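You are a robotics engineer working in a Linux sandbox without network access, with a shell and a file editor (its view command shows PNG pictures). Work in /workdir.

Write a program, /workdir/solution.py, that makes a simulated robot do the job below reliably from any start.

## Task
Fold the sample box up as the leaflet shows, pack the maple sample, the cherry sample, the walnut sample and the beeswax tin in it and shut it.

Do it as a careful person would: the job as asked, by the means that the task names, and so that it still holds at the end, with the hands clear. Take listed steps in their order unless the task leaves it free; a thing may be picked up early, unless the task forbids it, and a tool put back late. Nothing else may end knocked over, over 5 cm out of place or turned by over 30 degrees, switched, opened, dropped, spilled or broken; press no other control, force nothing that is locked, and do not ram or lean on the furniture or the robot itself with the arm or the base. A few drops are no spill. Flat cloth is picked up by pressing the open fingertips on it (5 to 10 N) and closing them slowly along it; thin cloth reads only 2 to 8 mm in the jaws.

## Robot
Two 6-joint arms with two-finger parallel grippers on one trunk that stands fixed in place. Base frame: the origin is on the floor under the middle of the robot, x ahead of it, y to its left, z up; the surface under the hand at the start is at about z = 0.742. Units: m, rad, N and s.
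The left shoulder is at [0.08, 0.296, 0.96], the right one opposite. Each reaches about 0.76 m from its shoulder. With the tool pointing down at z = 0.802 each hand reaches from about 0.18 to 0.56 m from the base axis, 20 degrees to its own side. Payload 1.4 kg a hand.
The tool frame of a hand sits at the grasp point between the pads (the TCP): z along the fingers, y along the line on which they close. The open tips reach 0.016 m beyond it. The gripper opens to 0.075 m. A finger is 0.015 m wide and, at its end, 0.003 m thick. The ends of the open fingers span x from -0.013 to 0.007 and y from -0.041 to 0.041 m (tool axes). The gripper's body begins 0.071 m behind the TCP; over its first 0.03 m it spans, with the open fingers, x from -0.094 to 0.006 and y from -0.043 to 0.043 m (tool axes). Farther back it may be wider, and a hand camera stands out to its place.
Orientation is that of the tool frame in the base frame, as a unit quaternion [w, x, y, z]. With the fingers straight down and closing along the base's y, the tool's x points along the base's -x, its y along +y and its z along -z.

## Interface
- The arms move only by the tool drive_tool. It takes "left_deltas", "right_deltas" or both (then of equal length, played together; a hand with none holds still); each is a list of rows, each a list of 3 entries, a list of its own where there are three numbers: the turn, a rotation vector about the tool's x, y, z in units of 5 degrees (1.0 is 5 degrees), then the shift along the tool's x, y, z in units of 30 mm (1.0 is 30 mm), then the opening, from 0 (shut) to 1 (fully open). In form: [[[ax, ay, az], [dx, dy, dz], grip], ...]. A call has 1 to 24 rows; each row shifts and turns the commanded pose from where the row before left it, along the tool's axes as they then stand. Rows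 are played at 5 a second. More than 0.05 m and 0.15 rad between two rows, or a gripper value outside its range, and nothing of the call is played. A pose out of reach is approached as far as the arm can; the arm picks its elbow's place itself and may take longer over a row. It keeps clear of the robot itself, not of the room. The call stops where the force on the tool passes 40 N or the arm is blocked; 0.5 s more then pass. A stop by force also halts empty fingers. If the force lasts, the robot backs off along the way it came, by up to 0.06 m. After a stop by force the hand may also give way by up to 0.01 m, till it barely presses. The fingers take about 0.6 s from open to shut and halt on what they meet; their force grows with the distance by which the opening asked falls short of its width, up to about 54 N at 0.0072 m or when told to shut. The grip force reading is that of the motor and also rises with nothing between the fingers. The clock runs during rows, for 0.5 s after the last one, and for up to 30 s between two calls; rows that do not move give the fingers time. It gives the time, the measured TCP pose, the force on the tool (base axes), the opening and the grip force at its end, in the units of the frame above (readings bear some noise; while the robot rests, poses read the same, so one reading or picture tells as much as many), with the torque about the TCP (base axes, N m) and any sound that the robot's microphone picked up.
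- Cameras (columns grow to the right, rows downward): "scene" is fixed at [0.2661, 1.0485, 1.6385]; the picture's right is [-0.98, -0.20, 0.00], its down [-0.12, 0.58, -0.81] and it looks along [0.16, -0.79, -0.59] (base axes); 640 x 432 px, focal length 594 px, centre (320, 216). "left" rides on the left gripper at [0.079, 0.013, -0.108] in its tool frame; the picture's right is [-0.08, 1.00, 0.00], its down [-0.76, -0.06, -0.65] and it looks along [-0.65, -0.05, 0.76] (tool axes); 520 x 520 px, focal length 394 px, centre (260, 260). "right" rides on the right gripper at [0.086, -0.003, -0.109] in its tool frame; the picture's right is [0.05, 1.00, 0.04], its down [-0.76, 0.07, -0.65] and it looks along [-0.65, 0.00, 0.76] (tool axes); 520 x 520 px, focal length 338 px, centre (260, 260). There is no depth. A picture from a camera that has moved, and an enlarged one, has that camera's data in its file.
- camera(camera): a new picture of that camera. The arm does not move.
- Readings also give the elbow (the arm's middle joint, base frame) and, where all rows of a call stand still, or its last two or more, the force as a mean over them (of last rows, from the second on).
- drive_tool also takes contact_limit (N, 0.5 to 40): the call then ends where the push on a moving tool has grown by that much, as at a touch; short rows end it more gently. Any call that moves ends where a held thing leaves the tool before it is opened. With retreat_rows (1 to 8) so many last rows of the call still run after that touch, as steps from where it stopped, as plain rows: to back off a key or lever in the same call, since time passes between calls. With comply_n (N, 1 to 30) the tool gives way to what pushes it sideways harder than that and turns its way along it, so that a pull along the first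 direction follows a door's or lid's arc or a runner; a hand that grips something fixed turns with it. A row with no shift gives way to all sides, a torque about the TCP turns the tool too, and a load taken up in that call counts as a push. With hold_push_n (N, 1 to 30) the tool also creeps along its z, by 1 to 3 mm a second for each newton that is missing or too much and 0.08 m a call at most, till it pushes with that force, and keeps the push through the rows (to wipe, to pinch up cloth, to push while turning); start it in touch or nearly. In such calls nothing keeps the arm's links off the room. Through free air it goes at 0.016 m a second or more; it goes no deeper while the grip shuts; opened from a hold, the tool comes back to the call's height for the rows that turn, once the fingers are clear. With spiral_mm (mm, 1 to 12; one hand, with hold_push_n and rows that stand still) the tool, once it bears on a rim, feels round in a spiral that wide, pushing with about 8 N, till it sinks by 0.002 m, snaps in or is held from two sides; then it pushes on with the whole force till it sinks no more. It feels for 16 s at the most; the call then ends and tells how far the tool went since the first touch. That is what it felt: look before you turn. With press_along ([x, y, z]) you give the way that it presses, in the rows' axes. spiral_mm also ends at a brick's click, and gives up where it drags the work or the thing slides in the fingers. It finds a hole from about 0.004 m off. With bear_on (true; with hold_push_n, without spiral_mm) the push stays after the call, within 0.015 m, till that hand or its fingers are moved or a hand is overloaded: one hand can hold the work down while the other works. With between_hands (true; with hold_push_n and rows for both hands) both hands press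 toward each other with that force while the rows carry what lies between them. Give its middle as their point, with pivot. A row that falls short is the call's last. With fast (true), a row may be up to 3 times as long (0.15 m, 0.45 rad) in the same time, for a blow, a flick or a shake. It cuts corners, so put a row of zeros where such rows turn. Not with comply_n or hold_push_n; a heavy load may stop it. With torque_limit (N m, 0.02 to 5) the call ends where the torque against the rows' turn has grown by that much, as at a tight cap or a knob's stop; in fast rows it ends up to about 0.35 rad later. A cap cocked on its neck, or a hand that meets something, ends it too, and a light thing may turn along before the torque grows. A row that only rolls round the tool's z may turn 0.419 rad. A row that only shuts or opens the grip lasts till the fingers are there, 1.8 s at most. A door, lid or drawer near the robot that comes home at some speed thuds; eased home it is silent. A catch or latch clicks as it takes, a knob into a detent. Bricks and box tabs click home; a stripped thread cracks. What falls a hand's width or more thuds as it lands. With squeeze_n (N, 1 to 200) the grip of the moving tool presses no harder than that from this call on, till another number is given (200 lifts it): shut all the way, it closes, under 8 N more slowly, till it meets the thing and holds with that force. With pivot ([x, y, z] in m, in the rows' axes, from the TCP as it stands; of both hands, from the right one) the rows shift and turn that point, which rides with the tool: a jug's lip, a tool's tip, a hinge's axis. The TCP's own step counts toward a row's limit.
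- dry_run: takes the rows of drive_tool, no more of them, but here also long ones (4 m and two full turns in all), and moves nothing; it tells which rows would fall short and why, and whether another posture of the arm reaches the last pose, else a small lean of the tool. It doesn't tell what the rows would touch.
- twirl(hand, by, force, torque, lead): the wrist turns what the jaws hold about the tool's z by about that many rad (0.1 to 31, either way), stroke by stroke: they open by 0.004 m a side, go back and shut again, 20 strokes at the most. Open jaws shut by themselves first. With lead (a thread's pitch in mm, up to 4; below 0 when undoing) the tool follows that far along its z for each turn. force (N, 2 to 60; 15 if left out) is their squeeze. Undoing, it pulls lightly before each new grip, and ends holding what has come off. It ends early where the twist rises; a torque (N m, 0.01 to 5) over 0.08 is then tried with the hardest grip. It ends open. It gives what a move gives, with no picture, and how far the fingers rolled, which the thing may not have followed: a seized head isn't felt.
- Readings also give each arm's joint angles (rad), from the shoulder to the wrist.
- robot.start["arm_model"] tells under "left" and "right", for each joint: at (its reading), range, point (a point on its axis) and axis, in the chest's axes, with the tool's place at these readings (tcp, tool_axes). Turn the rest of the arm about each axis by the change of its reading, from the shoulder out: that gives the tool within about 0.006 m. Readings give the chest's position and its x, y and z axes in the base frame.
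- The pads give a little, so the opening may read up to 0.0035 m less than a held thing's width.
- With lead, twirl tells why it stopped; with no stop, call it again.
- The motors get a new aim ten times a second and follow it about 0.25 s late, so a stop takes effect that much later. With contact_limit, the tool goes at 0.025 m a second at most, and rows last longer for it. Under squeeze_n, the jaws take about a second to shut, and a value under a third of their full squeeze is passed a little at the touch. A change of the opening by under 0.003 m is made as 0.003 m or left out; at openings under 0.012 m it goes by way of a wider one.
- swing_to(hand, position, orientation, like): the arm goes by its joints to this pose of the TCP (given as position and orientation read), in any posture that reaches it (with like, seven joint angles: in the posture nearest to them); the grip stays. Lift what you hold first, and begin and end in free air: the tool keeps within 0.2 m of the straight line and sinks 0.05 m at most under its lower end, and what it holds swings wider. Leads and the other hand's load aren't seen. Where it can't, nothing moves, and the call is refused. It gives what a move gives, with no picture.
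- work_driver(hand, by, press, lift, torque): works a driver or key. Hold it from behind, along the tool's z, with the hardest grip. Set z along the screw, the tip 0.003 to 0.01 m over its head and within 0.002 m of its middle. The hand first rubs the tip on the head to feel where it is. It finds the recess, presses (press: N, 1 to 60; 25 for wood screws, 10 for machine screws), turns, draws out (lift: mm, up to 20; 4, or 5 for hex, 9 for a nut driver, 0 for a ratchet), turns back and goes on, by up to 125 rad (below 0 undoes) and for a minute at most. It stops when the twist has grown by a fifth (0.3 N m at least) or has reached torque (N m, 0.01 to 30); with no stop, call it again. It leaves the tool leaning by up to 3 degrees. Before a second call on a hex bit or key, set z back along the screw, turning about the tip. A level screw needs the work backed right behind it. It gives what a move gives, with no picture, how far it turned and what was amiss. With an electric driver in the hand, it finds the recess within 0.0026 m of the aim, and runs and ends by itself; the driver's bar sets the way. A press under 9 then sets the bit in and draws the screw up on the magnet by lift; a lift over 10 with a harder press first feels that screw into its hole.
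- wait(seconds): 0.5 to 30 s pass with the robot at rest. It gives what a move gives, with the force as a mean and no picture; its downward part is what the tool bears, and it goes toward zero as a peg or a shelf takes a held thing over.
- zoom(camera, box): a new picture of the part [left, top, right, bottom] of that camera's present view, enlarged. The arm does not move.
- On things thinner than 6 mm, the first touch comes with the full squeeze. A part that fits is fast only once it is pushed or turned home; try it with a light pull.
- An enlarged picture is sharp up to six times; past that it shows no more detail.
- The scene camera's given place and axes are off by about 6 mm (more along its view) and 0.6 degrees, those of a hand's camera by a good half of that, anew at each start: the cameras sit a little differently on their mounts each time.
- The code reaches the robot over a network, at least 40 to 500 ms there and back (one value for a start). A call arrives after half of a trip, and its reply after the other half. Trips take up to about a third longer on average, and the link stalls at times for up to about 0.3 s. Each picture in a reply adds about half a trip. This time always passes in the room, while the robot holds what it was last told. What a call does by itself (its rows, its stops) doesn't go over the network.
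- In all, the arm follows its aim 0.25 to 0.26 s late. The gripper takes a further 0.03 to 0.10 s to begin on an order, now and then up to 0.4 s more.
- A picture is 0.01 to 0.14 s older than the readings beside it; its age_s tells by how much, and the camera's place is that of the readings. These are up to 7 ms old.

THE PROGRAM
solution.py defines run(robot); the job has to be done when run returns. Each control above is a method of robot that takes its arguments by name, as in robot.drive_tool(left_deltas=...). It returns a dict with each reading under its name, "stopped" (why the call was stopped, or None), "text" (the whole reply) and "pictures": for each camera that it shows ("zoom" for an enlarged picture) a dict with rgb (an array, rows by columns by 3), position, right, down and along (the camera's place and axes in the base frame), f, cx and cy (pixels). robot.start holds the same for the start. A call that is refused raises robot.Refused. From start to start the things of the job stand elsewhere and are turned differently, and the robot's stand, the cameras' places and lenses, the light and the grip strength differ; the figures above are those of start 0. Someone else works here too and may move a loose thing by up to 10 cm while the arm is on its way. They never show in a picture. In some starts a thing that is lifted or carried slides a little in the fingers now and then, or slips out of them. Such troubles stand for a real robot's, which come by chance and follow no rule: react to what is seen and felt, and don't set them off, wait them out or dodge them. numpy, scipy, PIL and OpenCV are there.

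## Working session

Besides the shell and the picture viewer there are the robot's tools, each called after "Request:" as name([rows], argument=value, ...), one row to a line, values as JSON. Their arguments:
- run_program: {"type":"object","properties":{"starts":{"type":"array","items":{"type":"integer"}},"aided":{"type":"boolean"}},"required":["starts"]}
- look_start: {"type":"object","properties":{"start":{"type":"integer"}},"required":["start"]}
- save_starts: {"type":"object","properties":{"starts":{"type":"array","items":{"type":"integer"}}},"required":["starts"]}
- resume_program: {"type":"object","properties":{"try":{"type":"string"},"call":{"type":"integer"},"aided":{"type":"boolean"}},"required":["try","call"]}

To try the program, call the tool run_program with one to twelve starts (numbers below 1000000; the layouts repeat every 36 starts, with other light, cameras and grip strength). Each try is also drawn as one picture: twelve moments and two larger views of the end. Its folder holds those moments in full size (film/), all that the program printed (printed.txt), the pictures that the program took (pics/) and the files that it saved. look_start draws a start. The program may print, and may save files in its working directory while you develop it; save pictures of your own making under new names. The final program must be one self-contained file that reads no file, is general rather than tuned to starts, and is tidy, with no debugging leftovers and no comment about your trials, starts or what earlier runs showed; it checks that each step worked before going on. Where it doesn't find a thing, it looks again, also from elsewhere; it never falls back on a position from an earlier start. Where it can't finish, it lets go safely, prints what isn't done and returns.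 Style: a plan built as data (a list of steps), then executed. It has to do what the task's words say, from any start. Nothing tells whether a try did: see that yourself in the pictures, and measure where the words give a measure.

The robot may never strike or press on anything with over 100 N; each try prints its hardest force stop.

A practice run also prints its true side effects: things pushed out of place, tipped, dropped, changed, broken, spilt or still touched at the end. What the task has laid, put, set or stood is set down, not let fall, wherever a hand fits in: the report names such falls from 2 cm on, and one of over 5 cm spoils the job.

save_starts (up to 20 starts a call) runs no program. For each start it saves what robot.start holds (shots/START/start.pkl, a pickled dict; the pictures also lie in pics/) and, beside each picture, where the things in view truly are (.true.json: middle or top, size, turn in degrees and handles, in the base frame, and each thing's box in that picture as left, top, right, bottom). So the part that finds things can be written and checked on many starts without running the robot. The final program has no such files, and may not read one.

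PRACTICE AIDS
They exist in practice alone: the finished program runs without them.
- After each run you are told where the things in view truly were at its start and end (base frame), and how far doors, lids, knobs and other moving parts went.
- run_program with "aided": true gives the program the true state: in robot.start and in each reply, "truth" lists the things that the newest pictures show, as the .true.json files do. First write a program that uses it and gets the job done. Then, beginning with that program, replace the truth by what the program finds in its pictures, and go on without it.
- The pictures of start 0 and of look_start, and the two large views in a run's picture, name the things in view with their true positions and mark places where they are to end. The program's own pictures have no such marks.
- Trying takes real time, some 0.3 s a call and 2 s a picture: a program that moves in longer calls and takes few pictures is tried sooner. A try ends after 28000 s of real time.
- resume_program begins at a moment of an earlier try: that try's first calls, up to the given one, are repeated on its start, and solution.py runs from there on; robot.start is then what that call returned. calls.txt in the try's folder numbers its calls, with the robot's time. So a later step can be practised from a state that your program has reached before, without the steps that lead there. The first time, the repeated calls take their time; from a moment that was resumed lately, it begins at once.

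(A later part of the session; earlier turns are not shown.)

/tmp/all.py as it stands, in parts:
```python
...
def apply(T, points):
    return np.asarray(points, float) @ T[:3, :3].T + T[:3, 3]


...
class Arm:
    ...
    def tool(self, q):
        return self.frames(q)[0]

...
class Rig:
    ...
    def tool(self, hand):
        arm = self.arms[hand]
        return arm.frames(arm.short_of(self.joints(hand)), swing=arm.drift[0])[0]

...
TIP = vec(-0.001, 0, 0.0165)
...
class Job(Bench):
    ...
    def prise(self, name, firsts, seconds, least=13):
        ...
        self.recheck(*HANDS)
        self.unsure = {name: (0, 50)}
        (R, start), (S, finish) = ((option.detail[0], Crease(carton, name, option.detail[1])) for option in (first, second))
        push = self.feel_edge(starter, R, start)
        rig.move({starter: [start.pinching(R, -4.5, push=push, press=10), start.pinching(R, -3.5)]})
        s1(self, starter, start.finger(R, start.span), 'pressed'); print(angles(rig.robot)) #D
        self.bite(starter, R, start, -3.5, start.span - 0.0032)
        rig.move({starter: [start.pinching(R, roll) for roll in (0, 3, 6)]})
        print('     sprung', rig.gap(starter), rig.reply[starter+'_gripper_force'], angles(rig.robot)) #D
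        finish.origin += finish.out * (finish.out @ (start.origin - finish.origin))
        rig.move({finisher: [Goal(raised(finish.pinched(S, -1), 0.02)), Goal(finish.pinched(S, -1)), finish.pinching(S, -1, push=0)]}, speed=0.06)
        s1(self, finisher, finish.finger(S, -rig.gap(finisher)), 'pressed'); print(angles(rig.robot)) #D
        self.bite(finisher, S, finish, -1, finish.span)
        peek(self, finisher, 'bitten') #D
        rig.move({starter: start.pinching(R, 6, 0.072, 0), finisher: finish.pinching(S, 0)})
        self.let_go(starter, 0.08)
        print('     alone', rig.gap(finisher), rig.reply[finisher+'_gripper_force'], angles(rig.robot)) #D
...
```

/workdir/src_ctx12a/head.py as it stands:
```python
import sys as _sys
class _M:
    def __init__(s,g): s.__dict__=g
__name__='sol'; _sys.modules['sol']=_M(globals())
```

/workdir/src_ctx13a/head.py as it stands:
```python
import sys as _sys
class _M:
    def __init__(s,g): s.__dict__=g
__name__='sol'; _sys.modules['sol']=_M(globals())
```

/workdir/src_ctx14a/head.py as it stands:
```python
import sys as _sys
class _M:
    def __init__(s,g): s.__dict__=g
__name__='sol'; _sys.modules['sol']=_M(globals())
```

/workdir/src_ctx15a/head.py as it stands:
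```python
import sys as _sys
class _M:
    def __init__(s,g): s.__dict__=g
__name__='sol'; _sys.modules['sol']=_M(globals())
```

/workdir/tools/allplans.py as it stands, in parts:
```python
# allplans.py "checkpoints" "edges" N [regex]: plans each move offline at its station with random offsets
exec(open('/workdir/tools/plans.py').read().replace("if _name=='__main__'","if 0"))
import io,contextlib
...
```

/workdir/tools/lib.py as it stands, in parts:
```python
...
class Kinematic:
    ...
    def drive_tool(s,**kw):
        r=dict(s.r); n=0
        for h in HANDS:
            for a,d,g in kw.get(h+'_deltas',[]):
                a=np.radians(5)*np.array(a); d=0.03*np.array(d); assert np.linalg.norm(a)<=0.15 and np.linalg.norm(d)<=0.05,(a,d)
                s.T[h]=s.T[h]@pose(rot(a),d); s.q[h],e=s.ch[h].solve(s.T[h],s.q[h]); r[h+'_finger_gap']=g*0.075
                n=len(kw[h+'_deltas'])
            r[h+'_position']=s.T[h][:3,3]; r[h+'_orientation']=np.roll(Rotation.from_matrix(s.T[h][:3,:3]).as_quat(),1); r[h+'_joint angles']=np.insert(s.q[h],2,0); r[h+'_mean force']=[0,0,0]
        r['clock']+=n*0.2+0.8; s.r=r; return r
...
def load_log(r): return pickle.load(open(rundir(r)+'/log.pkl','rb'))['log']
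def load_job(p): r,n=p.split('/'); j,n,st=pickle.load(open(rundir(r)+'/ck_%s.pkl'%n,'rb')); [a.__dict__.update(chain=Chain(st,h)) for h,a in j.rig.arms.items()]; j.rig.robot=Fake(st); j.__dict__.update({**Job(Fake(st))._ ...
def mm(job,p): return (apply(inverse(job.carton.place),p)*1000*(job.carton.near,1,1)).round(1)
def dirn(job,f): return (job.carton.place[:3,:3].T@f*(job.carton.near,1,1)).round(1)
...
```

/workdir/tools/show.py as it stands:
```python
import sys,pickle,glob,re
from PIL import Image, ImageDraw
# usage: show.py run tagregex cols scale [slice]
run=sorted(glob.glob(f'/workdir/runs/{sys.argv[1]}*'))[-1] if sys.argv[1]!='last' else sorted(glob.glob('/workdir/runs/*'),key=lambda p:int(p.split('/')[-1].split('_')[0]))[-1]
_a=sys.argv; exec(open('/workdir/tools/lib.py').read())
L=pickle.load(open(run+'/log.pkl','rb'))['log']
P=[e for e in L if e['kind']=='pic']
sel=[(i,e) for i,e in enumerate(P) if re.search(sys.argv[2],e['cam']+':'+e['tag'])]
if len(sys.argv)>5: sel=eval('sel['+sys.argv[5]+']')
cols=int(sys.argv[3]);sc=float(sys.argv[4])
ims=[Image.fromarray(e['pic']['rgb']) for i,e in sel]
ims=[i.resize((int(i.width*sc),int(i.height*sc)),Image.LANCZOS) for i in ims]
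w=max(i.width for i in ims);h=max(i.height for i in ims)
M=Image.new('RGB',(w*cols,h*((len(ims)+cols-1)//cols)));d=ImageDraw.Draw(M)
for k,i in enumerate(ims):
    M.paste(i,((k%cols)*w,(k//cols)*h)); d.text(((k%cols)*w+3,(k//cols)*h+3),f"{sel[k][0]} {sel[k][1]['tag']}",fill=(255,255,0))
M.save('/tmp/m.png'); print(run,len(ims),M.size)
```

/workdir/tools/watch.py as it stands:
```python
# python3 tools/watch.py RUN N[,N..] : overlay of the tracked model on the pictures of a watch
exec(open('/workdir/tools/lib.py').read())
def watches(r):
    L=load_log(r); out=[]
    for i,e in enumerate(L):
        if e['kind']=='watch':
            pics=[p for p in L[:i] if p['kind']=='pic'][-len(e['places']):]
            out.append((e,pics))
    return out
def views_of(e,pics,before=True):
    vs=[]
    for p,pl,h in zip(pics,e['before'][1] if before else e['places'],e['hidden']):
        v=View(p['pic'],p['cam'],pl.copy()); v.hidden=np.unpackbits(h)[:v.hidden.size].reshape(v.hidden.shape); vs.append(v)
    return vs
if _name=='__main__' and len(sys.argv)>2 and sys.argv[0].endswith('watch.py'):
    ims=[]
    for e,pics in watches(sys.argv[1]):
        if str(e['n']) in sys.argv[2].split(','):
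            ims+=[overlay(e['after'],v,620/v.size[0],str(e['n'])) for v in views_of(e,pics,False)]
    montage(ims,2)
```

```bash
cd /workdir; ./seg 120_40 6.1 8.0 170 | sed -E 's/[lr]be=[-0-9.]+ //g' | head -60
```

```text
MOVE 6.1 twist far front ear call 286
 work cost 0 room 1.00 at (-104 -127 27) lean 2 z (-4 0) q (19 48 71 59 90 -73) q3>71 
 hold cost 4 room 1.00 at (0 110 2) lean 0 z (0 0) q (34 52 75 53 91 41) q3>71 apart 46 total 4 
 [290] watch fit 290/330 moved [ 1. -1.] -0.1 err [-1. -1. 1.] tilt 0
 [296] watch fit 371/431 moved [-2. 1.] 0.0 err [-3. 1. 1.] tilt 0
 l aim [-48.1 -93.5 24.8] is [-51.1 -95. 24.2] F [-1.4 -1.2 -1.2] push [0.3 0.7 0.1] g4.8
 [ 0.8 -0.6 -0.2] lfe=67.1 ls=90.8 rs=89.8 tilt 0
 [301] watch fs=86(87.3)[21/21] ffe=32(31.8)[24/28] fit 346/398 moved [-1. -1.] -0.0 err [-4. -0. 1.] tilt 0
 DONE (39 s) lfe=31.8 ls=87.3 rs=89.8 tilt 0
MOVE 6.2 twist near front ear call 301
 work cost 0 room 1.00 at (108 -108 27) lean 2 z (4 -0) q (19 7 134 41 89 107) q3>110 
 hold cost 4 room 1.00 at (0 110 2) lean 0 z (0 0) q (34 52 76 53 91 41) q3>72 apart 49 total 4 
 [305] watch fit 269/319 moved [2. 1.] 0.1 err [-1. 0. 1.] tilt 0
 [310] watch fit 353/401 moved [-1. -0.] -0.0 err [-2. 0. 1.] tilt 0
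 l aim [ 65.2 -87.9 25.4] is [ 65.4 -89.5 27. ] F [ 1.7 -1.4 1.4] push [ 0.1 0.6 -0.9] g4.8
 [ 0.6 -0.1 0. ] ls=87.3 rfe=67.2 rs=91.8 tilt 0
 [315] watch ns=89(90.0)[44/64] nfe=29(28.0)[26/34] fit 360/418 moved [0. 0.] 0.0 err [-1. 1. 1.] tilt 0
 DONE (40 s) ls=87.3 rfe=28 rs=90 tilt 0
STEP 7 roll the front wall over the ears and lock it
MOVE 7.0 haul front call 315
 station miss [-2.4 -0.6] [0.1]
MOVE 7.1 lever lid wall top call 315
 work cost 50 room 1.00 at (97 62 28) lean 20 z (-2 -34) q (51 25 107 31 78 -38) q3>65 0.9
 hold cost 17 room 1.00 at (2 -124 3) lean 20 z (-8 33) q (4 34 112 28 71 32) q3>109 apart 44 total 67 
 [320] watch fit 359/420 moved [-1. -0.] -0.0 err [-2. 0. 1.] tilt 0
 lag 0.9
 [325] watch fit 411/464 moved [ 0. -0.] 0.0 err [-2. 0. 1.] tilt 0
 [327] stopped in row 6 (right hand): the held thing left the tool; the commanded pose is now the measured one
 r aim [ 96.2 -26.4 156.9] is [ 95.9 -27.2 162.4] F [ 0.9 2.8 -0.2] push [0.1 0.5 0. ] g0.7
 [331] lever: lfe=31.8 ls=87.2 rfe=28 rs=88.9 tilt 0
 [340] watch wt=3(1.2)[2/2] fit 539/609 moved [-0. -1.] 0.0 err [-2. 1. 1.] tilt 0
Trouble at the step 'roll the front wall over the ears and lock it': the wall top stays flat.
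 TROUBLE at call 340 lever lfe=31.8 ls=87.2 rfe=27.9 rs=84.3 tilt 0
 left cost 18 room 1.00 at (65 18 180) lean 0 z (0 0) q (42 32 73 74 89 0) q3>73 
 [352] watch fit 570/666 moved [3. 0.] -0.1 err [0. 1. 1.] tilt 0
MOVE 7.2 haul front call 352
 station miss [-3.9 0.7] [0.2]
MOVE 7.3 lever lid wall top call 352
 work cost 52 room 1.00 at (100 62 28) lean 21 z (-11 -34) q (54 21 113 25 84 -37) q3>73 0.9
 hold cost 17 room 1.00 at (2 -124 3) lean 20 z (-8 33) q (4 35 111 28 71 32) q3>109 apart 46 total 69 
 [355] watch fit 401/471 moved [-3. -0.] 0.0 err [-3. 1. 1.] tilt 0
 lag 0.9
 [360] watch fit 414/448 moved [1. 0.] 0.1 err [-1. 1. 1.] tilt 0
 r aim [ 97.2 -26.2 156.8] is [ 99.9 -10. 146.5] F [-1.8 0.2 -2.6] push [ 0.1 -1.5 3.9] g3.0
 [363] lever: fw=5.3 lfe=31.7 ls=84.8 rfe=27.9 rs=84.4 wt=36.2 tilt 42
 [370] watch wt=20(15.7)[2/2] fit 538/610 moved [5. 3.] -0.4 err [-1. 0. 1.] tilt 0
 DONE (53 s) lfe=31.7 ls=84.5 rfe=28 rs=83.1 wt=15.7 tilt 0
MOVE 7.4 nip front far front ear call 370
 work cost 4 room 1.00 at (-104 -118 31) lean 10 z (-0 17) q (15 49 70 59 80 -77) q3>65 
 hold cost 8 room 1.00 at (0 110 2) lean 0 z (0 0) q (32 47 85 49 91 84) q3>81 apart 34 total 12 
 [374] watch wt=20(15.7)[0/0] fit 333/376 moved [-1. -0.] 0.0 err [-2. -0. 1.] tilt 0
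 [379] watch wt=19(15.7)[2/2] fit 369/453 moved [-1. 2.] 0.0 err [-3. 2. 1.] tilt 0
 l aim [-87.5 -43.6 31.4] is [-89.7 -53. 35.4] F [ 2.7 -2.7 0.6] push [ 0.4 1.9 -1.6] g16.3
 lfe=158.9 ls=90.9 rs=83.1 wt=15.6 tilt 0
 [381] nip: lfe=158.9 ls=90.9 rs=83.1 wt=15.6 tilt 0
 [384] watch ffe=84(84.1)[20/21] fit 404/450 moved [-0. -1.] 0.1 err [-3. 1. 1.] tilt 0
 l aim [-89.2 -43.6 31.4] is [-91.2 -52.9 33.4] F [ 2.5 -2. 0.6] push [ 0.5 1.5 -0.7] g12.4
 lfe=165.2 ls=90.9 rs=83.1 wt=15.6 tilt 0
 [386] nip: lfe=165.2 ls=90.9 rs=83.1 wt=15.6 tilt 0
 [389] watch ffe=89(91.0)[18/19] fit 391/451 moved [ 0. -2.] 0.1 err [-2. -1. 1.] tilt 0
```

```bash
cd /workdir && for s in 45 46; do echo == $s; ./seg 120_$s 7.1 8.0 170 | sed -E 's/[lr]be=[-0-9.]+ //g' | grep -v "cost\| aim \|nip:\|^ lfe\|lag" | head -36; done
```

```text
== 45
MOVE 7.1 lever lid wall top call 304
 [309] watch fit 318/350 moved [0. 1.] 0.0 err [ 1. -2. -1.] tilt 0
 [314] watch fit 440/508 moved [1. 0.] -0.1 err [ 2. -2. -1.] tilt 0
 [317] lever: bw=-1.6 fw=3.6 lfe=29.4 ls=87.8 rfe=32.2 rs=88.2 wt=39.3 tilt 43
 [324] watch wt=22(17.7)[2/2] fit 581/676 moved [2. 4.] 0.6 err [ 1. -3. -1.] tilt 0
 DONE (64 s) lfe=29.4 ls=87 rfe=32.1 rs=88 wt=17.7 tilt 0
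MOVE 7.2 nip front far front ear call 324
 [328] watch wt=21(17.7)[2/2] fit 362/400 moved [-2. -0.] -0.0 err [-1. -3. -1.] tilt 0
 [333] watch wt=23(17.7)[4/4] fit 349/412 moved [2. 2.] -0.0 err [ 2. -1. -1.] tilt 0
 [338] watch wt=22(17.5)[6/6] ffe=87(86.9)[36/44] fit 370/424 moved [-1. 0.] 0.2 err [ 2. -1. -1.] tilt 0
 DONE (35 s) lfe=86.9 ls=87.9 wt=17.5 tilt 0
MOVE 7.3 nip front near front ear call 338
 [343] watch fit 337/376 moved [-2. -1.] 0.0 err [ 0. -2. -1.] tilt 0
 [348] watch fit 355/387 moved [2. 1.] -0.1 err [ 2. -1. -1.] tilt 0
 rfe=159.8 rs=88.5 wt=17.5 tilt 0
 [353] watch nfe=84(85.2)[16/16] fit 399/429 moved [-0. -2.] -0.1 err [ 2. -4. -1.] tilt 0
 rfe=167.8 rs=87.5 wt=17.5 tilt 0
 [358] watch nfe=91(92.2)[16/18] fit 396/432 moved [-0. -0.] 0.0 err [ 2. -4. -1.] tilt 0
 DONE (58 s) rfe=92.2 rs=85.2 wt=17.5 tilt 0
MOVE 7.4 roll_front call 358
 [363] watch fit 320/357 moved [-0. 3.] 0.0 err [ 1. -1. -1.] tilt 0
 [367] watch fit 351/411 moved [ 1. -1.] 0.0 err [ 2. -2. -1.] tilt 0
 up [-52.8 75.5] g59.8 [-0.3 1.4 -1.3] fw=88.7 iw=9.2 lfe=89.5 ls=87.9 rfe=92.2 rs=85.2 wt=46.1 tilt 0
 [-45.9 65.9] g65.8 [-0.3 0.8 -3.6] fw=90.5 iw=10.7 lfe=90.3 ls=87.9 rfe=94.5 rs=85.5 wt=59.2 tilt 0
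 [-43. 53.] g65.8 [ 0.1 0.4 -3.3] fw=90.5 iw=11 lfe=90 ls=88.8 rfe=96.2 rs=87.6 wt=78.9 tilt 0
 [-45.5 38.9] g65.8 [ 0.3 0.6 -5.5] fw=90.5 iw=16 lfe=90 ls=90 rfe=93.6 rs=90.5 wt=97.8 tilt 0
 down [-54.5 11.2] g27.1 [ 0.2 -0.3 -3.9] fw=90.5 iw=57.6 lfe=90 ls=90 rfe=92 rs=90.5 wt=97.9 tilt 0
 shut [-70.2 11.7] g8.5 [-0.1 1.1 1.5] fw=89.9 iw=109.3 lfe=89.6 ls=90 rfe=89.6 rs=89.3 wt=70.9 tilt 0
 [380] heard: click, click
 locked 2 [-75.3 100.6] g0.0 [0. 0.3 1.1] fw=89.4 iw=89.3 lfe=89.6 ls=90.1 rfe=89.6 rs=89.3 wt=89.9 tilt 0
 [383] watch wt=81(89.9)[3/3] iw=99(89.3)[18/18] fit 325/348 moved [ 2. -1.] -0.1 err [ 4. -3. -1.] tilt 0
 DONE (83 s) fw=89.4 iw=89.3 lfe=89.6 ls=90.1 rfe=89.6 rs=89.3 wt=89.9 tilt 0
 
== 46
MOVE 7.1 lever lid wall top call 306
 [311] watch nbe=2(-22.6)[2/25] fit 217/302 moved [ 1. -2.] 0.1 err [ 4. -2. 1.] tilt 0
 [316] watch nbe=2(-22.6)[8/37] fit 222/318 moved [-2. -1.] -0.1 err [ 2. -4. 1.] tilt 0
 [319] lever: bw=-1.6 fw=4.5 lfe=32.3 ls=86.8 rfe=29.7 rs=86 wt=37.5 tilt 42
 [326] watch wt=17(16.6)[2/3] nbe=3(-16.5)[5/37] fit 350/458 moved [ 2. -1.] 0.2 err [ 4. -0. 1.] tilt 0
 DONE (58 s) lfe=32.2 ls=87.1 rfe=29.7 rs=85.8 wt=16.6 tilt 0
MOVE 7.2 nip front far front ear call 326
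 [330] watch fit 201/269 moved [-3. -1.] 0.1 err [ 1. -1. 1.] tilt 0
 [335] watch fit 262/342 moved [ 4. -0.] -0.1 err [ 5. -2. 1.] tilt 0
 rfe=162.2 rs=89.4 wt=16.3 tilt 0
 [340] watch ffe=88(86.6)[53/57] fit 289/366 moved [-2. 1.] 0.1 err [ 3. -2. 1.] tilt 0
 DONE (32 s) rfe=86.6 rs=87.6 wt=16.3 tilt 0
MOVE 7.3 nip front near front ear call 340
 [344] watch nbe=5(-16.5)[5/33] fit 251/337 moved [-1. 3.] -0.0 err [3. 1. 1.] tilt 0
 [350] watch nbe=5(-16.5)[0/0] fit 262/303 moved [ 1. -4.] -0.2 err [ 4. -3. 1.] tilt 0
 [355] watch nfe=83(82.9)[28/36] nbe=5(-16.6)[0/0] fit 314/349 moved [-0. 1.] 0.1 err [ 3. -2. 1.] tilt 0
 [360] watch nfe=91(90.7)[29/35] nbe=5(-16.6)[0/0] fit 313/347 moved [ 1. -0.] 0.1 err [ 4. -3. 1.] tilt 0
 DONE (54 s) lfe=90.7 ls=86 wt=16.3 tilt 0
MOVE 7.4 roll_front call 360
 [365] watch nbe=5(-16.6)[2/22] fit 206/274 moved [2. 3.] 0.0 err [6. 0. 1.] tilt 0
 [369] watch nbe=5(-16.6)[1/19] fit 266/334 moved [-1. -3.] 0.2 err [ 6. -3. 1.] tilt 0
 up [-52.1 77.1] g60.5 [-0.4 1.4 -2.1] fw=90.5 iw=8.2 lfe=91.8 ls=86 rfe=90.1 rs=87.6 wt=43 tilt 0
 [-45.1 67.5] g66.8 [-0.4 0.9 -4.2] fw=90.5 iw=11.4 lfe=93.1 ls=86.2 rfe=90.2 rs=87.8 wt=57.3 tilt 0
 [-42. 54.6] g66.8 [-0.1 0.4 -4.4] fw=90.5 iw=11.4 lfe=94.5 ls=87.7 rfe=90 rs=88.7 wt=76.7 tilt 0
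 [-44.1 39.1] g66.8 [ 0.1 0.5 -5.7] fw=90.5 iw=14.7 lfe=93.7 ls=90.5 rfe=90 rs=90 wt=97.4 tilt 0
 down [-54.1 18.9] g27.6 [-0.1 0.4 -7.6] fw=90.5 iw=51.8 lfe=91.9 ls=90.5 rfe=90 rs=90 wt=98 tilt 0
 shut [-61.8 18.7] g17.5 [-0.3 0.5 -2.3] fw=88.9 iw=80.9 lfe=89.5 ls=88.8 rfe=89.6 rs=90 wt=84.2 tilt 0
 locked 0 [-74.4 103.2] g0.0 [-0.1 0.3 0.4] fw=50 iw=57.4 lfe=89.7 ls=88.5 rfe=87.6 rs=90.5 wt=54.3 tilt 0
 [385] watch fw=52(50.0)[42/42] wt=41(54.3)[49/51] iw=73(57.4)[22/68] nbe=5(-16.6)[1/9] fit 256/328 moved [-2. 3.] -0.2 err [ 4. -0. 1.] tilt 0
Trouble at the step 'roll the front wall over the ears and lock it': the front wall doesn't stay rolled.
 TROUBLE at call 385 roll_front>check_roll fw=50 iw=57.4 lfe=89.7 ls=88.5 rfe=87.6 rs=90.5 wt=54.3 tilt 0
 [397] watch wt=41(54.3)[43/45] iw=78(57.4)[29/102] nbe=5(-16.6)[1/18] fit 405/555 moved [-1. 1.] 0.1 err [3. 1. 1.] tilt 0
MOVE 7.5 haul front call 397
 station miss [-1.6 3.1] [0.4]
MOVE 7.6 lever lid wall top call 397
MOVE 7.7 nip front far front ear call 397
```

```bash
cd /workdir && ./seg 120_40 7.6 7.7 170 | sed -E 's/[lr]be=[-0-9.]+ //g' | head -18;  ./seg 120_41 4.1 5.0 170 | head -70
```

```text
MOVE 7.6 roll_front call 403
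 work cost 12 room 1.00 at (0 -216 -1) lean 10 z (-17 -0) q (12 25 107 38 92 10) q3>102 
 hold cost 27 room 1.00 at (36 55 2) lean 10 z (-4 -17) q (38 43 94 35 84 83) q3>91 apart 35 total 38 
 [408] watch fit 379/440 moved [-2. -3.] 0.1 err [-3. -1. 1.] tilt 0
 [412] watch fit 375/446 moved [3. 2.] -0.1 err [0. 1. 1.] tilt 0
 up [-52.6 78.8] g60.3 [-0.5 1.7 -3.1] fw=89.5 iw=8.6 lfe=91.2 ls=84.8 rfe=89.6 rs=87.4 wt=41.7 tilt 0
 [-45.1 69.9] g66.2 [-0.6 1.2 -5.5] fw=90.5 iw=11.1 lfe=94.3 ls=84.9 rfe=91.2 rs=87.3 wt=54.3 tilt 0
 [-41.3 55.4] g66.2 [-0.3 0.3 -4.9] fw=90.3 iw=11.4 lfe=96.5 ls=86.9 rfe=91.8 rs=88.2 wt=75.2 tilt 0
 [-42.2 39.5] g66.2 [ 0.4 0.1 -5.4] fw=90.5 iw=13.8 lfe=93.9 ls=90.5 rfe=91.6 rs=90.2 wt=96.9 tilt 0
 down [-54.1 16.7] g26.9 [-0.3 0.3 -7. ] fw=90.5 iw=54.5 lfe=92.1 ls=90.6 rfe=90.8 rs=90.2 wt=97.9 tilt 0
 shut [-65. 17.4] g14.7 [-0.5 0.5 -1.7] fw=89.3 iw=94 lfe=89.6 ls=88.5 rfe=89.6 rs=90.2 wt=75.8 tilt 0
 locked 0 [-76.8 104.5] g0.0 [-0.2 0.2 -0.8] fw=50 iw=58.2 lfe=89.6 ls=87.4 rfe=87.4 rs=90.2 wt=54.1 tilt 0
 [428] watch fw=51(50.0)[34/38] wt=91(54.0)[26/28] iw=105(58.2)[0/2] nfe=96(87.4)[4/18] fit 423/500 moved [-2. 0.] -0.1 err [-2. 1. 1.] tilt 0
Trouble at the step 'roll the front wall over the ears and lock it': the front wall doesn't stay rolled.
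 TROUBLE at call 428 roll_front>check_roll fw=50 iw=58.2 lfe=89.6 ls=87.4 rfe=87.4 rs=90.2 wt=54 tilt 0
Traceback (most recent call last):
 File "solution.py", line 2654, in carry_out
 action(self, *arguments)
MOVE 4.1 prise near side call 142
 work cost 15 room 1.00 at (116 -68 0) lean 21 z (-8 34) q (29 14 122 36 70 -60) q3>85 
 hold cost 31 room 1.00 at (116 64 1) lean 30 z (-8 -50) q (44 20 115 21 68 -44) q3>115 apart 23 total 62 
 [149] watch fit 591/627 moved [-0. 1.] -0.0 err [ 3. -0. 1.] tilt 0
 touch r aim [155.5 64. 1. ] is [155.3 63.4 1.8] F [0.3 1.2 3.7] push [ 0.1 -0.2 0.2] g63.4
 touch r aim [155.5 64. -2. ] is [155. 63.6 1.7] F [0.9 1.9 4.2] push [-0.2 -1.6 -2.5] g63.4
 edge 1.5 r aim [142.5 64. 1.7] is [151.5 65. 1.6] F [ 0.3 -1.2 4.2] push [-2.8 -0.8 -3.5] g63.6
 edge 2.1 r aim [142.5 64. 1.7] is [139.5 65.5 2. ] F [1.9 0.5 3.8] push [-1.8 -1. -2.8] g63.4
 pressed r aim [139.4 64. 1.2] is [141.8 66.1 0.4] F [ 1.3 -0.5 22. ] push [ 2.2 0.6 -20. ] g63.1
 tilt 0
 bite 0.0613 6.7 tilt 0
 bite 0.059 10.9 tilt 0
 sprung 0.0587 8.8 rs=9.4 tilt 0
 pressed l aim [ 72.9 -68. 3.3] is [ 73.8 -71.7 3.1] F [-2.5 1.3 21.9] push [ 0.3 0.4 -23.5] g70.2
rs=9.3 tilt 0
 bite 0.0637 2.5 rs=9.2 tilt 0
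 bite 0.0612 2.2 rs=9.2 tilt 0
 bite 0.0563 3.5 rs=9.5 tilt 0
 [163] bitten: rs=9.5 tilt 0
 alone 0.0563 3.6 rs=10.5 tilt 0
 [166] stopped in row 11 (left hand): the force on the tool passed its limit at 40 N (the readings are from after the stop); the commanded pose is now the measured one
Trouble at the step 'fold up the near side': an arm was stopped on its way.
 TROUBLE at call 167 prise>move>play rs=3.4 tilt 0
 left cost 21 room 1.00 at (83 -52 119) lean 20 z (-27 21) q (31 13 114 36 85 -8) q3>114 
 [181] watch ns=3(3.4)[36/36] fit 417/462 moved [9. 1.] 0.4 err [ 3. -1. 1.] tilt 0
MOVE 4.2 slide first call 181
 station miss [-7.2 9.4] [-1.3]
MOVE 4.3 prise near side call 181
 work cost 23 room 1.00 at (116 -68 0) lean 21 z (-8 34) q (28 15 121 37 70 -61) q3>83 
 hold cost 37 room 1.00 at (116 64 1) lean 30 z (-8 -50) q (43 22 113 23 67 -45) q3>112 apart 23 total 76 
 [189] watch fit 580/616 moved [-0. 1.] 0.1 err [ 2. -1. 1.] tilt 0
 touch r aim [155.5 64. 1. ] is [154.8 64.4 1.9] F [-0.8 1. 0.6] push [-0.3 -0.5 -1.1] g63.0
 touch r aim [155.5 64. -2. ] is [154.9 64.3 1.7] F [1.5 0.9 4.9] push [-0.5 -1.7 -3.4] g63.0
 edge 1.5 r aim [142.5 64. 1.7] is [143.4 66.1 1.7] F [2.9 0.8 1.8] push [-1.7 -0.7 -3.3] g63.1
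 pressed r aim [143.3 63.9 0.9] is [147.4 66.2 0.9] F [ 1.2 -2.2 22.8] push [ 2.3 0.8 -20.5] g62.9
rs=3.4 tilt 0
 bite 0.062 11.7 rs=3.5 tilt 0
 sprung 0.0614 9.6 rs=12.7 tilt 0
 pressed l aim [ 77. -68. 3.3] is [ 78.4 -71.9 3. ] F [-1.3 0. 24.3] push [ 0.3 0.4 -23.6] g69.8
rs=12.6 tilt 0
 bite 0.0635 3.8 rs=12.6 tilt 0
 bite 0.0611 3.8 rs=12.8 tilt 0
 bite 0.0562 2.7 rs=13 tilt 0
 [201] bitten: rs=13 tilt 0
 alone 0.0563 3.2 rs=14.4 tilt 0
 peak 0.0514 0.0 rs=8.6 tilt 0
 l aim [ 85.2 -68. 6.5] is [ 63.6 -68. 4.5] F [ 6. -1.3 23. ] push [ -2.1 1.4 -23.1] g51.4
 [209] watch ns=8(8.0)[98/98] fit 582/603 moved [-1. 3.] 1.3 err [ 3. -1. 1.] tilt 0
Trouble at the step 'fold up the near side': the near side doesn't come off the table.
 TROUBLE at call 209 prise rs=8 tilt 0
Traceback (most recent call last):
 File "solution.py", line 2654, in carry_out
 action(self, *arguments)
 ~~~~~~^^^^^^^^^^^^^^^^^^
 File "solution.py", line 1875, in prise
 raise Failure(f"the {name} doesn't come off the table")
sol.Failure: the near side doesn't come off the table

During handling of the above exception, another exception occurred:

Traceback (most recent call last):
 File "solution.py", line 2802, in run
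 try: main(spy)
 ~~~~^^^^^
 File "solution.py", line 2863, in main
 job=spy.job=Job(spy); DEV['most']=2; steps(job,0,8)
 ~~~~~^^^^^^^^^
 File "solution.py", line 2851, in steps
 if not job.carry_out(words,moves[skip:]): print('GAVE UP'); return
 ~~~~~~~~~~~~~^^^^^^^^^^^^^^^^^^^^
```

```bash
cd /workdir && cat > tools/calls.py <<'E'
# calls.py RUN CK FIRST LAST HAND : per call tip position in the box frame, gap, grip force, force, angles
import sys; sys.path.insert(0,'/workdir/tools')
from lib import *
run,ck,a,b,h=sys.argv[1:6]; job=load_job(run+'/'+ck); np.set_printoptions(precision=1)
for e in load_log(run):
    if e['kind']=='watch' and e['n']<=int(a): job.carton.place=e['after'].place
    if e['kind']=='move' and int(a)<=e['n']<=int(b):
        job.rig.reply=r=e['r']; job.rig.arms[h].load=e['load'][h]
        print(e['n'],'%.0f'%r['clock'],mm(job,apply(job.rig.tool(h),TIP)),'g%.1f'%(1000*r[h+'_finger_gap']),'gf',r[h+'_gripper_force'],'F',dirn(job,r[h+'_force']),re.sub(sys.argv[6] if sys.argv[6:] else r'[lr]be=\S+ | box.*','',e['box']),'CLICK'*r['text'].count('click'))
E
python3 tools/calls.py 120_start40 m7.5 418 426 left; python3 tools/calls.py 120_start45 m7.3 373 381 left; python3 tools/calls.py 120_start46 m7.3 375 383 right;  python3 tools/calls.py 119_start43 m7.1 342 350 left; grep -A12 "MOVE 7.2" runs/119_start39/printed.txt | grep -c .; python3 tools/calls.py 119_start39 m7.1 343 356 left
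```

```text
418 807 [  2.3 -74.   40. ] g66.2 gf 0.0 F [ 0.7 -0.2  5.9] fw=90.5 iw=13.8 lfe=93.9 ls=90.5 rfe=91.6 rs=90.2 wt=96.9 
419 809 [  0.9 -66.2  17.5] g26.9 gf 1.5 F [-0.2  0.5  6.2] fw=90.5 iw=54.5 lfe=92.1 ls=90.6 rfe=90.8 rs=90.2 wt=97.9 
420 811 [  1.3 -70.7  17.4] g18.9 gf 28.6 F [ 1.1 -2.2  0.1] fw=88.8 iw=75.9 lfe=89.5 ls=89.1 rfe=89.5 rs=90.2 wt=87.6 
421 813 [  1.1 -72.3  18. ] g14.7 gf 47.2 F [-0.5 -3.4  0.6] fw=89.3 iw=94 lfe=89.6 ls=88.5 rfe=89.6 rs=90.2 wt=75.8 
422 819 [  5.2 -72.3  48.5] g35.0 gf 0.6 F [-0.2  0.1 -4.2] fw=78.9 iw=61.2 lfe=88.5 ls=87.7 rfe=89 rs=90 wt=56.8 
423 820 [  2.3 -72.7  73.7] g34.7 gf 0.1 F [-4.7  1.9 -1.2] fw=51.6 iw=58.2 lfe=88.5 ls=87.4 rfe=87.3 rs=90 wt=54.1 
424 821 [  3.1 -72.5  73.7] g0.0 gf 42.4 F [-0.7 -0.7 -0.4] fw=51.6 iw=58.2 lfe=88.5 ls=87.4 rfe=87.3 rs=90 wt=54.1 
425 827 [  3.7 -75.6  75.7] g0.0 gf 42.9 F [ 1.3  0.7 -3.3] fw=50 iw=58.2 lfe=89.6 ls=87.4 rfe=87.4 rs=90.2 wt=54.1 
426 828 [  4.3 -75.7 105.4] g0.0 gf 42.4 F [ 0.7 -0.1 -1.5] fw=50 iw=58.2 lfe=89.6 ls=87.4 rfe=87.4 rs=90.2 wt=54.1 
373 802 [  3.2 -77.   39.7] g65.8 gf 0.0 F [ 4.1 -2.3  7.9] fw=90.5 iw=16 lfe=90 ls=90 rfe=93.6 rs=90.5 wt=97.8 
374 804 [  1.3 -66.7  12. ] g27.1 gf 1.3 F [-1.   0.4  5.1] fw=90.5 iw=57.6 lfe=90 ls=90 rfe=92 rs=90.5 wt=97.9 
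375 807 [  2.1 -70.3  12.5] g18.1 gf 31.6 F [-1.4 -2.2  0.3] fw=89.3 iw=85.7 lfe=89.6 ls=90 rfe=89.6 rs=89.3 wt=80.7 
376 808 [  2.3 -74.4  12.5] g8.5 gf 57.2 F [-2.9 -1.1  1. ] fw=89.9 iw=109.3 lfe=89.6 ls=90 rfe=89.6 rs=89.3 wt=70.9 
377 814 [  5.2 -73.8  44.2] g34.9 gf 0.1 F [ 0.   0.  -1.9] fw=89.6 iw=102.6 lfe=89.6 ls=90.1 rfe=89.6 rs=89.3 wt=76.3 
378 815 [  4.3 -73.7  66.4] g34.9 gf 0.0 F [ 1.3 -0.6 -2.1] fw=89.6 iw=102.3 lfe=89.6 ls=90.1 rfe=89.6 rs=89.3 wt=76.6 
379 817 [  4.2 -74.   67. ] g0.0 gf 44.1 F [ 0.1 -0.  -0.7] fw=89.6 iw=102.2 lfe=89.6 ls=90.1 rfe=89.6 rs=89.3 wt=76.8 
380 822 [  3.2 -75.5  72.7] g0.0 gf 43.5 F [ 0.3 -0.7 -1.1] fw=89.4 iw=89.3 lfe=89.6 ls=90.1 rfe=89.6 rs=89.3 wt=89.9 CLICKCLICK
381 824 [  1.8 -75.  101.4] g0.0 gf 43.3 F [ 0.8 -0.1 -0.3] fw=89.4 iw=89.3 lfe=89.6 ls=90.1 rfe=89.6 rs=89.3 wt=89.9 
375 750 [  0.4 -75.7  38.9] g66.8 gf 0.1 F [ 1.1 -0.3  6.7] fw=90.5 iw=14.7 lfe=93.7 ls=90.5 rfe=90 rs=90 wt=97.4 
376 753 [  0.1 -66.3  18.8] g27.6 gf 1.6 F [0.3 0.3 7.6] fw=90.5 iw=51.8 lfe=91.9 ls=90.5 rfe=90 rs=90 wt=98 
377 755 [  0.7 -70.4  18.2] g18.5 gf 36.9 F [ 4.7 -3.8  2.6] fw=88.8 iw=75.9 lfe=89.5 ls=89.3 rfe=89.5 rs=90 wt=87.6 
378 757 [  0.7 -70.6  18.3] g17.5 gf 35.9 F [-0.1 -1.6  1. ] fw=88.9 iw=80.9 lfe=89.5 ls=88.8 rfe=89.6 rs=90 wt=84.2 
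379 763 [  3.1 -71.5  47.5] g35.0 gf 0.9 F [-4.9  1.3 -5.4] fw=80.5 iw=60.3 lfe=89 ls=88.5 rfe=89.1 rs=90 wt=56.7 
380 764 [  0.3 -70.3  73.5] g35.0 gf 0.0 F [ 0.2 -1.  -0.8] fw=51.8 iw=57.4 lfe=89 ls=88.5 rfe=87.3 rs=90 wt=54.3 
381 765 [ -0.  -69.6  74.4] g0.0 gf 39.9 F [-1.5 -0.1 -0.5] fw=51.8 iw=57.4 lfe=89 ls=88.5 rfe=87.3 rs=90 wt=54.3 
382 771 [  1.4 -73.5  73.6] g0.0 gf 39.7 F [-0.2 -0.7 -1.7] fw=50 iw=57.4 lfe=89.7 ls=88.5 rfe=87.6 rs=90.5 wt=54.3 
383 772 [  0.3 -73.4 103.2] g0.0 gf 40.4 F [ 0.8 -0.1 -0.4] fw=50 iw=57.4 lfe=89.7 ls=88.5 rfe=87.6 rs=90.5 wt=54.3 
342 700 [  1.5 -77.2  42.6] g67.2 gf 0.1 F [-0.6 -0.4  7.6] fw=90.7 iw=51.2 lfe=94.8 ls=86 rfe=94.9 rs=86 wt=63.2 
343 702 [  0.5 -65.4  11.5] g27.3 gf 2.4 F [ 1.8 -0.6  6.1] fw=89.3 iw=58.3 lfe=89.6 ls=90 rfe=89.6 rs=90 wt=97.1 
344 704 [  0.9 -72.8  12.7] g8.8 gf 36.3 F [ 4.  -0.6  0.3] fw=89.9 iw=109.3 lfe=89.6 ls=90 rfe=89.6 rs=89.9 wt=70.8 
345 706 [  1.  -72.4  12.7] g8.8 gf 36.2 F [-0.3 -0.5 -0.9] fw=89.9 iw=109.3 lfe=89.6 ls=90 rfe=89.6 rs=89.9 wt=70.9 
346 712 [  0.1 -72.4  43.8] g35.5 gf 0.0 F [-3.7  2.3 -1.6] fw=89.6 iw=103.5 lfe=89.6 ls=89.6 rfe=89.6 rs=89.6 wt=75.5 
347 713 [ -0.1 -71.9  65.7] g35.5 gf 0.1 F [ 0.   0.8 -1.5] fw=89.6 iw=103.5 lfe=89.6 ls=89.6 rfe=89.6 rs=89.6 wt=75.5 
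348 714 [ -0.4 -71.7  65.6] g0.0 gf 42.6 F [-0.2  0.2 -0.7] fw=89.6 iw=103.5 lfe=89.6 ls=89.6 rfe=89.6 rs=89.6 wt=75.5 
349 720 [ -0.2 -75.8  71.9] g0.0 gf 42.7 F [-6.9  2.4 -1. ] fw=89.5 iw=98.5 lfe=89.6 ls=89.6 rfe=89.6 rs=89.6 wt=80.5 CLICKCLICK
350 721 [  0.1 -74.4 102.1] g0.0 gf 42.2 F [-0.4 -1.6 -3.2] fw=89.5 iw=98.5 lfe=89.6 ls=89.6 rfe=89.6 rs=89.6 wt=80.5 
13
343 791 [ 1.9 64.5 -0.8] g0.0 gf 45.9 F [-0.4 -0.2 23.5] fw=90.6 iw=26.1 lfe=92.6 ls=89.5 rfe=92.6 rs=89.5 wt=91.7 
344 794 [-0.2 58.1  6.5] g0.0 gf 46.0 F [-0.2  0.1  0.6] fw=88.6 iw=51.9 lfe=89.5 ls=90.1 rfe=89.5 rs=90.1 wt=97 
345 796 [-1.1 59.2  6.1] g0.0 gf 45.5 F [1.3 0.3 1.2] fw=88.6 iw=51.9 lfe=89.5 ls=90.1 rfe=89.5 rs=90.1 wt=97 
346 798 [ 1.  62.5 -0.1] g0.0 gf 46.1 F [-0.5 -2.3 21.3] fw=88.5 iw=51.9 lfe=89.5 ls=90.1 rfe=89.5 rs=90.1 wt=96.7 
347 800 [ 0.3 56.   6.5] g0.0 gf 46.6 F [-0.3  0.   0. ] fw=88.7 iw=58.7 lfe=89.5 ls=90.1 rfe=89.5 rs=90.1 wt=96.8 
348 801 [-0.9 57.6  6.3] g0.0 gf 46.8 F [1.6 0.5 0.7] fw=88.7 iw=58.7 lfe=89.5 ls=90.1 rfe=89.5 rs=90.1 wt=96.8 
349 803 [ 1.3 60.1  0.6] g0.0 gf 46.2 F [ 2.4  2.  19.3] fw=88.7 iw=58.7 lfe=89.5 ls=90.1 rfe=89.5 rs=90.1 wt=96.6 
350 805 [ 0.  54.5  6.6] g0.0 gf 45.7 F [ 0.   0.5 -0.1] fw=88.8 iw=60.8 lfe=89.5 ls=90.1 rfe=89.5 rs=90.1 wt=96.6 
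351 806 [-0.8 55.8  6. ] g0.0 gf 46.2 F [0.5 1.2 1.2] fw=88.8 iw=60.8 lfe=89.5 ls=90.1 rfe=89.5 rs=90.1 wt=96.6 
352 808 [ 0.5 59.3  0.5] g0.0 gf 46.3 F [-2.5 -3.1 19. ] fw=88.8 iw=60.7 lfe=89.5 ls=90.1 rfe=89.5 rs=90.1 wt=96.6 
353 809 [ 1.  59.2  0.6] g0.0 gf 46.5 F [-1.5 -1.7 17.2] fw=88.8 iw=61.1 lfe=89.5 ls=90.1 rfe=89.5 rs=90.1 wt=96.8 
354 812 [ 0.9 59.4  0.6] g0.0 gf 45.3 F [-1.7 -2.1 19.9] fw=89.9 iw=109.2 lfe=89.6 ls=90.1 rfe=89.6 rs=90.1 wt=71 
355 813 [ 0.9 59.4  0.6] g0.0 gf 45.9 F [-0.5 -2.2 17.9] fw=89.9 iw=108.9 lfe=89.6 ls=90.1 rfe=89.6 rs=90.1 wt=71.3 
356 819 [ 0.9 59.5  0.6] g0.0 gf 46.5 F [-1.5 -2.2 19.4] fw=89.6 iw=101.6 lfe=89.6 ls=90.1 rfe=89.6 rs=90.1 wt=77.5 
```

```bash
cd /workdir && python3 tools/show.py 120_start41 'bitten' 2 1.0; for s in 120_40 120_45 120_46 119_39 119_43 119_55 119_38; do echo == $s; ./seg $s 4.1 4.2 150 | grep "work cost\|pressed\|bite\|sprung\|alone\|peak\|edge"; done | sed -E 's/ F \[[^]]*\]//; s/ tilt 0//; s/ room.*lean/ lean/; s/ q \(.*//' | tr '\n' '|' | sed 's/==/\n==/g'
```

```text
== 120_40| work cost 32 lean 30 z (-8 50)| edge 1.5 r aim [142.5 64. 1.4] is [151.4 66.5 1.2] push [-2.9 -0.5 -3.5] g62.8| edge 2.1 r aim [142.5 64. 1.4] is [151. 66.6 1.3] push [-3.4 -0.6 -3.6] g63.0| edge 2.7 r aim [142.5 64. 1.4] is [150.4 66.5 1.3] push [-4.1 -0.6 -3.7] g63.0| edge 3.3 r aim [142.5 64. 1.4] is [150.4 66.8 0.9] push [-4.6 -0.6 -3.5] g63.0| edge 3.9 r aim [142.5 64. 1.4] is [147.4 66.9 1.2] push [-5. -0.6 -3.5] g63.0| edge 4.5 r aim [142.5 64. 1.4] is [116. 62.5 4.3] push [-1. -0.3 -0.6] g62.8| pressed r aim [115.8 64. 3.5] is [116.1 63.7 4. ] push [ 1.8 0.1 -22.5] g62.6| bite 0.0596 0.4| bite 0.0568 1.9| bite 0.0545 3.8| sprung 0.0534 0.0| pressed l aim [ 49.5 -68. 4.1] is [ 56.6 -70.4 -0.4] push [ 0.4 -0.5 -21.7]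 g69.9| bite 0.0633 1.0| bite 0.0628 14.9| alone 0.0628 14.0 rs=1.7| peak 0.0566 0.6 rs=42.1|
== 120_45| work cost 32 lean 30 z (-8 50)| edge 1.5 r aim [142.5 64. 0.5] is [149.2 65.9 0.5] push [-2.2 -0.2 -2.7] g63.3| edge 2.1 r aim [142.5 64. 0.5] is [145. 66.5 0.7] push [-2.5 -0.5 -3. ] g63.3| edge 2.7 r aim [142.5 64. 0.5] is [141. 67. 0.7] push [-2.6 -0.6 -2.6] g63.4| pressed r aim [140.9 64. -0.2] is [143. 67. 0.1] push [ 2.3 -0.2 -21.8] g63.0| bite 0.0621 11.4| sprung 0.0616 9.8 rs=8.8| pressed l aim [ 74.5 -68. 4.1] is [ 79.6 -69.2 0.5] push [ 0.3 -0.3 -21.7] g70.1| bite 0.0646 8.5 rs=8.4| bite 0.0622 15.8 rs=8.8| alone 0.0621 14.3 rs=9.7| peak 0.0563 0.2 rs=51.6|
== 120_46| work cost 15 lean 21 z (-8 34)| edge 1.5 l aim [142.5 64. 1.6] is [140. 66.3 2.2] push [-1.3 -1. -3.3] g62.6| pressed l aim [139.9 64. 1.4] is [139.4 68.4 1.2] push [ 2.5 -0. -21. ] g62.6| bite 0.0616 11.1| sprung 0.0612 9.0 ls=9.6| pressed r aim [ 73.7 -68. 3.3] is [ 78.6 -70.4 1. ] push [ 0.2 -0.1 -22.6] g69.6| bite 0.0637 0.7 ls=9.4| bite 0.0633 15.5 ls=9.3| alone 0.063 15.3 ls=10.3| peak 0.057 0.0 ls=53|
== 119_39| work cost 32 lean 30 z (-8 50)| edge 1.5 l aim [142.5 64. 0.2] is [143.7 69.3 1.2] push [-1.7 -1. -3.9] g62.9| pressed l aim [143.6 64. 0.4] is [147.5 70.2 -1.1] push [ 2.4 0.1 -21.7] g62.4| bite 0.0614 11.3| sprung 0.0612 10.2 ls=8.7| pressed r aim [ 77.1 -68. 4.1] is [ 83.5 -70.2 2.7] push [ -0. 0.1 -23.7] g70.1| bite 0.0626 0.1 ls=8.6| bite 0.0614 11.3 ls=8.6| alone 0.0614 11.2 ls=9.8| peak 0.0564 0.1 ls=51.1|
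== 119_43| work cost 32 lean 30 z (-8 50)| edge 1.5 r aim [142.5 64. 0.3] is [151.5 67.4 0.2] push [-2.6 -0.4 -3.2] g63.2| edge 2.1 r aim [142.5 64. 0.3] is [142.2 68.6 0.4] push [-2.2 -1. -3.1] g63.2| pressed r aim [142.1 64. -0.5] is [145. 68.4 -0.9] push [ 2.3 -0.1 -21.8] g63.0| bite 0.0619 10.6| sprung 0.0615 9.2 rs=9.2| pressed l aim [ 75.7 -68. 4.1] is [ 79.6 -70.4 1.8] push [ 0.1 -0.1 -22.7] g69.9| bite 0.0653 14.6 rs=9.1| alone 0.0653 14.7 rs=9.8| peak 0.0588 0.0 rs=52.5|
== 119_55| work cost 15 lean 21 z (-8 34)| edge 1.5 r aim [142.5 64. 1.7] is [153.9 66.7 1.7] push [-2.8 -0.4 -3.9] g63.7| edge 2.1 r aim [142.5 64. 1.7] is [145.1 68.4 1.6] push [-2.4 -1.5 -4. ] g63.7| edge 2.7 r aim [142.5 64. 1.7] is [132. 67. 2.5] push [-1.2 -1. -2.5] g63.5| pressed r aim [131.9 64.1 1.7] is [133.1 67.9 1.4] push [ 2.2 0.1 -21.2] g63.2| bite 0.0616 8.0| bite 0.0575 8.0| bite 0.0559 14.2| sprung 0.0556 12.4 rs=9| pressed l aim [ 65.6 -68. 3.3] is [ 69.9 -71.5 1.1] push [ 0.3 -0.1 -22.7] g69.9| bite 0.0643 8.0 rs=9.1| bite 0.0629 16.8 rs=9.3| alone 0.0624 13.6 rs=10.3| peak 0.0564 0.0 rs=50.6|
== 119_38| work cost 15 lean 21 z (-8 34)| edge 1.5 r aim [142.5 64. 1.6] is [150.3 63.6 1.7] push [-2.1 -0. -2.3] g63.6| edge 2.1 r aim [142.5 64. 1.6] is [145.5 64.1 1.4] push [-2.5 -0.6 -2.6] g63.6| edge 2.7 r aim [142.5 64. 1.6] is [145.4 64. 1.4] push [-3.1 -0.5 -2.6] g63.6| edge 3.3 r aim [142.5 64. 1.6] is [144.1 64.2 1.6] push [-3.5 -0.4 -2.6] g63.6| edge 3.9 r aim [142.5 64. 1.6] is [120.9 61.1 3.8] push [-0.9 0.2 0.2] g63.5| pressed r aim [120.8 64. 2.9] is [118.1 63.4 3.7] push [ 2.3 0.4 -20.6] g63.1| bite 0.0616 7.2| bite 0.0593 11.6| sprung 0.0589 9.4 rs=8.9| pressed l aim [ 54.5 -68. 3.3] is [ 62.9 -69.3 0.1] push [ 0.1 -0.4 -22.5] g69.7| bite 0.0621 0.1 rs=8.6| bite 0.0597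 1.9 rs=8.6| bite 0.0593 14.5 rs=8.5| alone 0.0593 14.2 rs=9.8| peak 0.053 0.0 rs=48.9|Traceback (most recent call last):
  File "/workdir/tools/show.py", line 6, in <module>
    L=pickle.load(open(run+'/log.pkl','rb'))['log']
                       ~~~^~~~~~~~~~~
TypeError: unsupported operand type(s) for +: 'function' and 'str'
```

View /tmp/m.png

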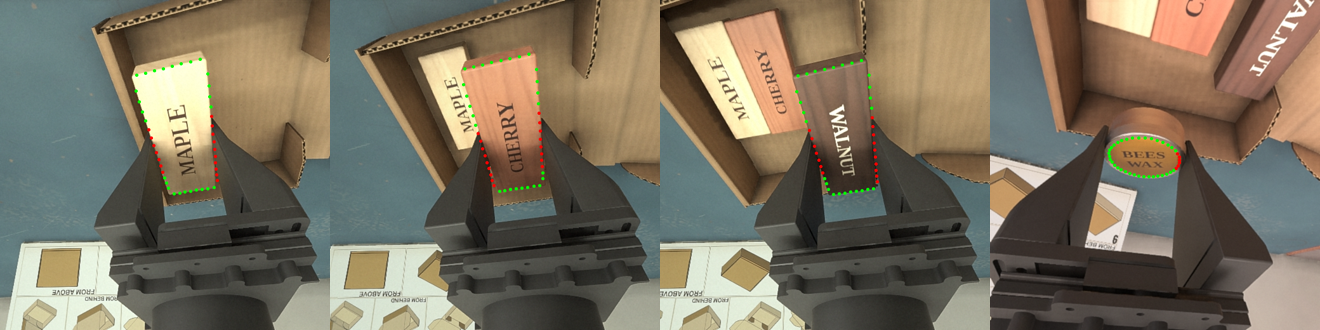

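```bash
cd /workdir; cat tools/show.py; grep -n "run\b" tools/watch.py | head -5
```

```text
import sys,pickle,glob,re
from PIL import Image, ImageDraw
# usage: show.py run tagregex cols scale [slice]
run=sorted(glob.glob(f'/workdir/runs/{sys.argv[1]}*'))[-1] if sys.argv[1]!='last' else sorted(glob.glob('/workdir/runs/*'),key=lambda p:int(p.split('/')[-1].split('_')[0]))[-1]
_a=sys.argv; exec(open('/workdir/tools/lib.py').read())
L=pickle.load(open(run+'/log.pkl','rb'))['log']
P=[e for e in L if e['kind']=='pic']
sel=[(i,e) for i,e in enumerate(P) if re.search(sys.argv[2],e['cam']+':'+e['tag'])]
if len(sys.argv)>5: sel=eval('sel['+sys.argv[5]+']')
cols=int(sys.argv[3]);sc=float(sys.argv[4])
ims=[Image.fromarray(e['pic']['rgb']) for i,e in sel]
ims=[i.resize((int(i.width*sc),int(i.height*sc)),Image.LANCZOS) for i in ims]
w=max(i.width for i in ims);h=max(i.height for i in ims)
M=Image.new('RGB',(w*cols,h*((len(ims)+cols-1)//cols)));d=ImageDraw.Draw(M)
for k,i in enumerate(ims):
    M.paste(i,((k%cols)*w,(k//cols)*h)); d.text(((k%cols)*w+3,(k//cols)*h+3),f"{sel[k][0]} {sel[k][1]['tag']}",fill=(255,255,0))
M.save('/tmp/m.png'); print(run,len(ims),M.size)
```

```bash
cd /workdir && sed -i 's/^run=/_run=/; s/open(run+/open(_run+/; s/print(run,/print(_run,/' tools/show.py && python3 tools/show.py 120_start41 'bitten' 2 1.0
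```

```text
/workdir/runs/120_start41 2 (1040, 520)
```

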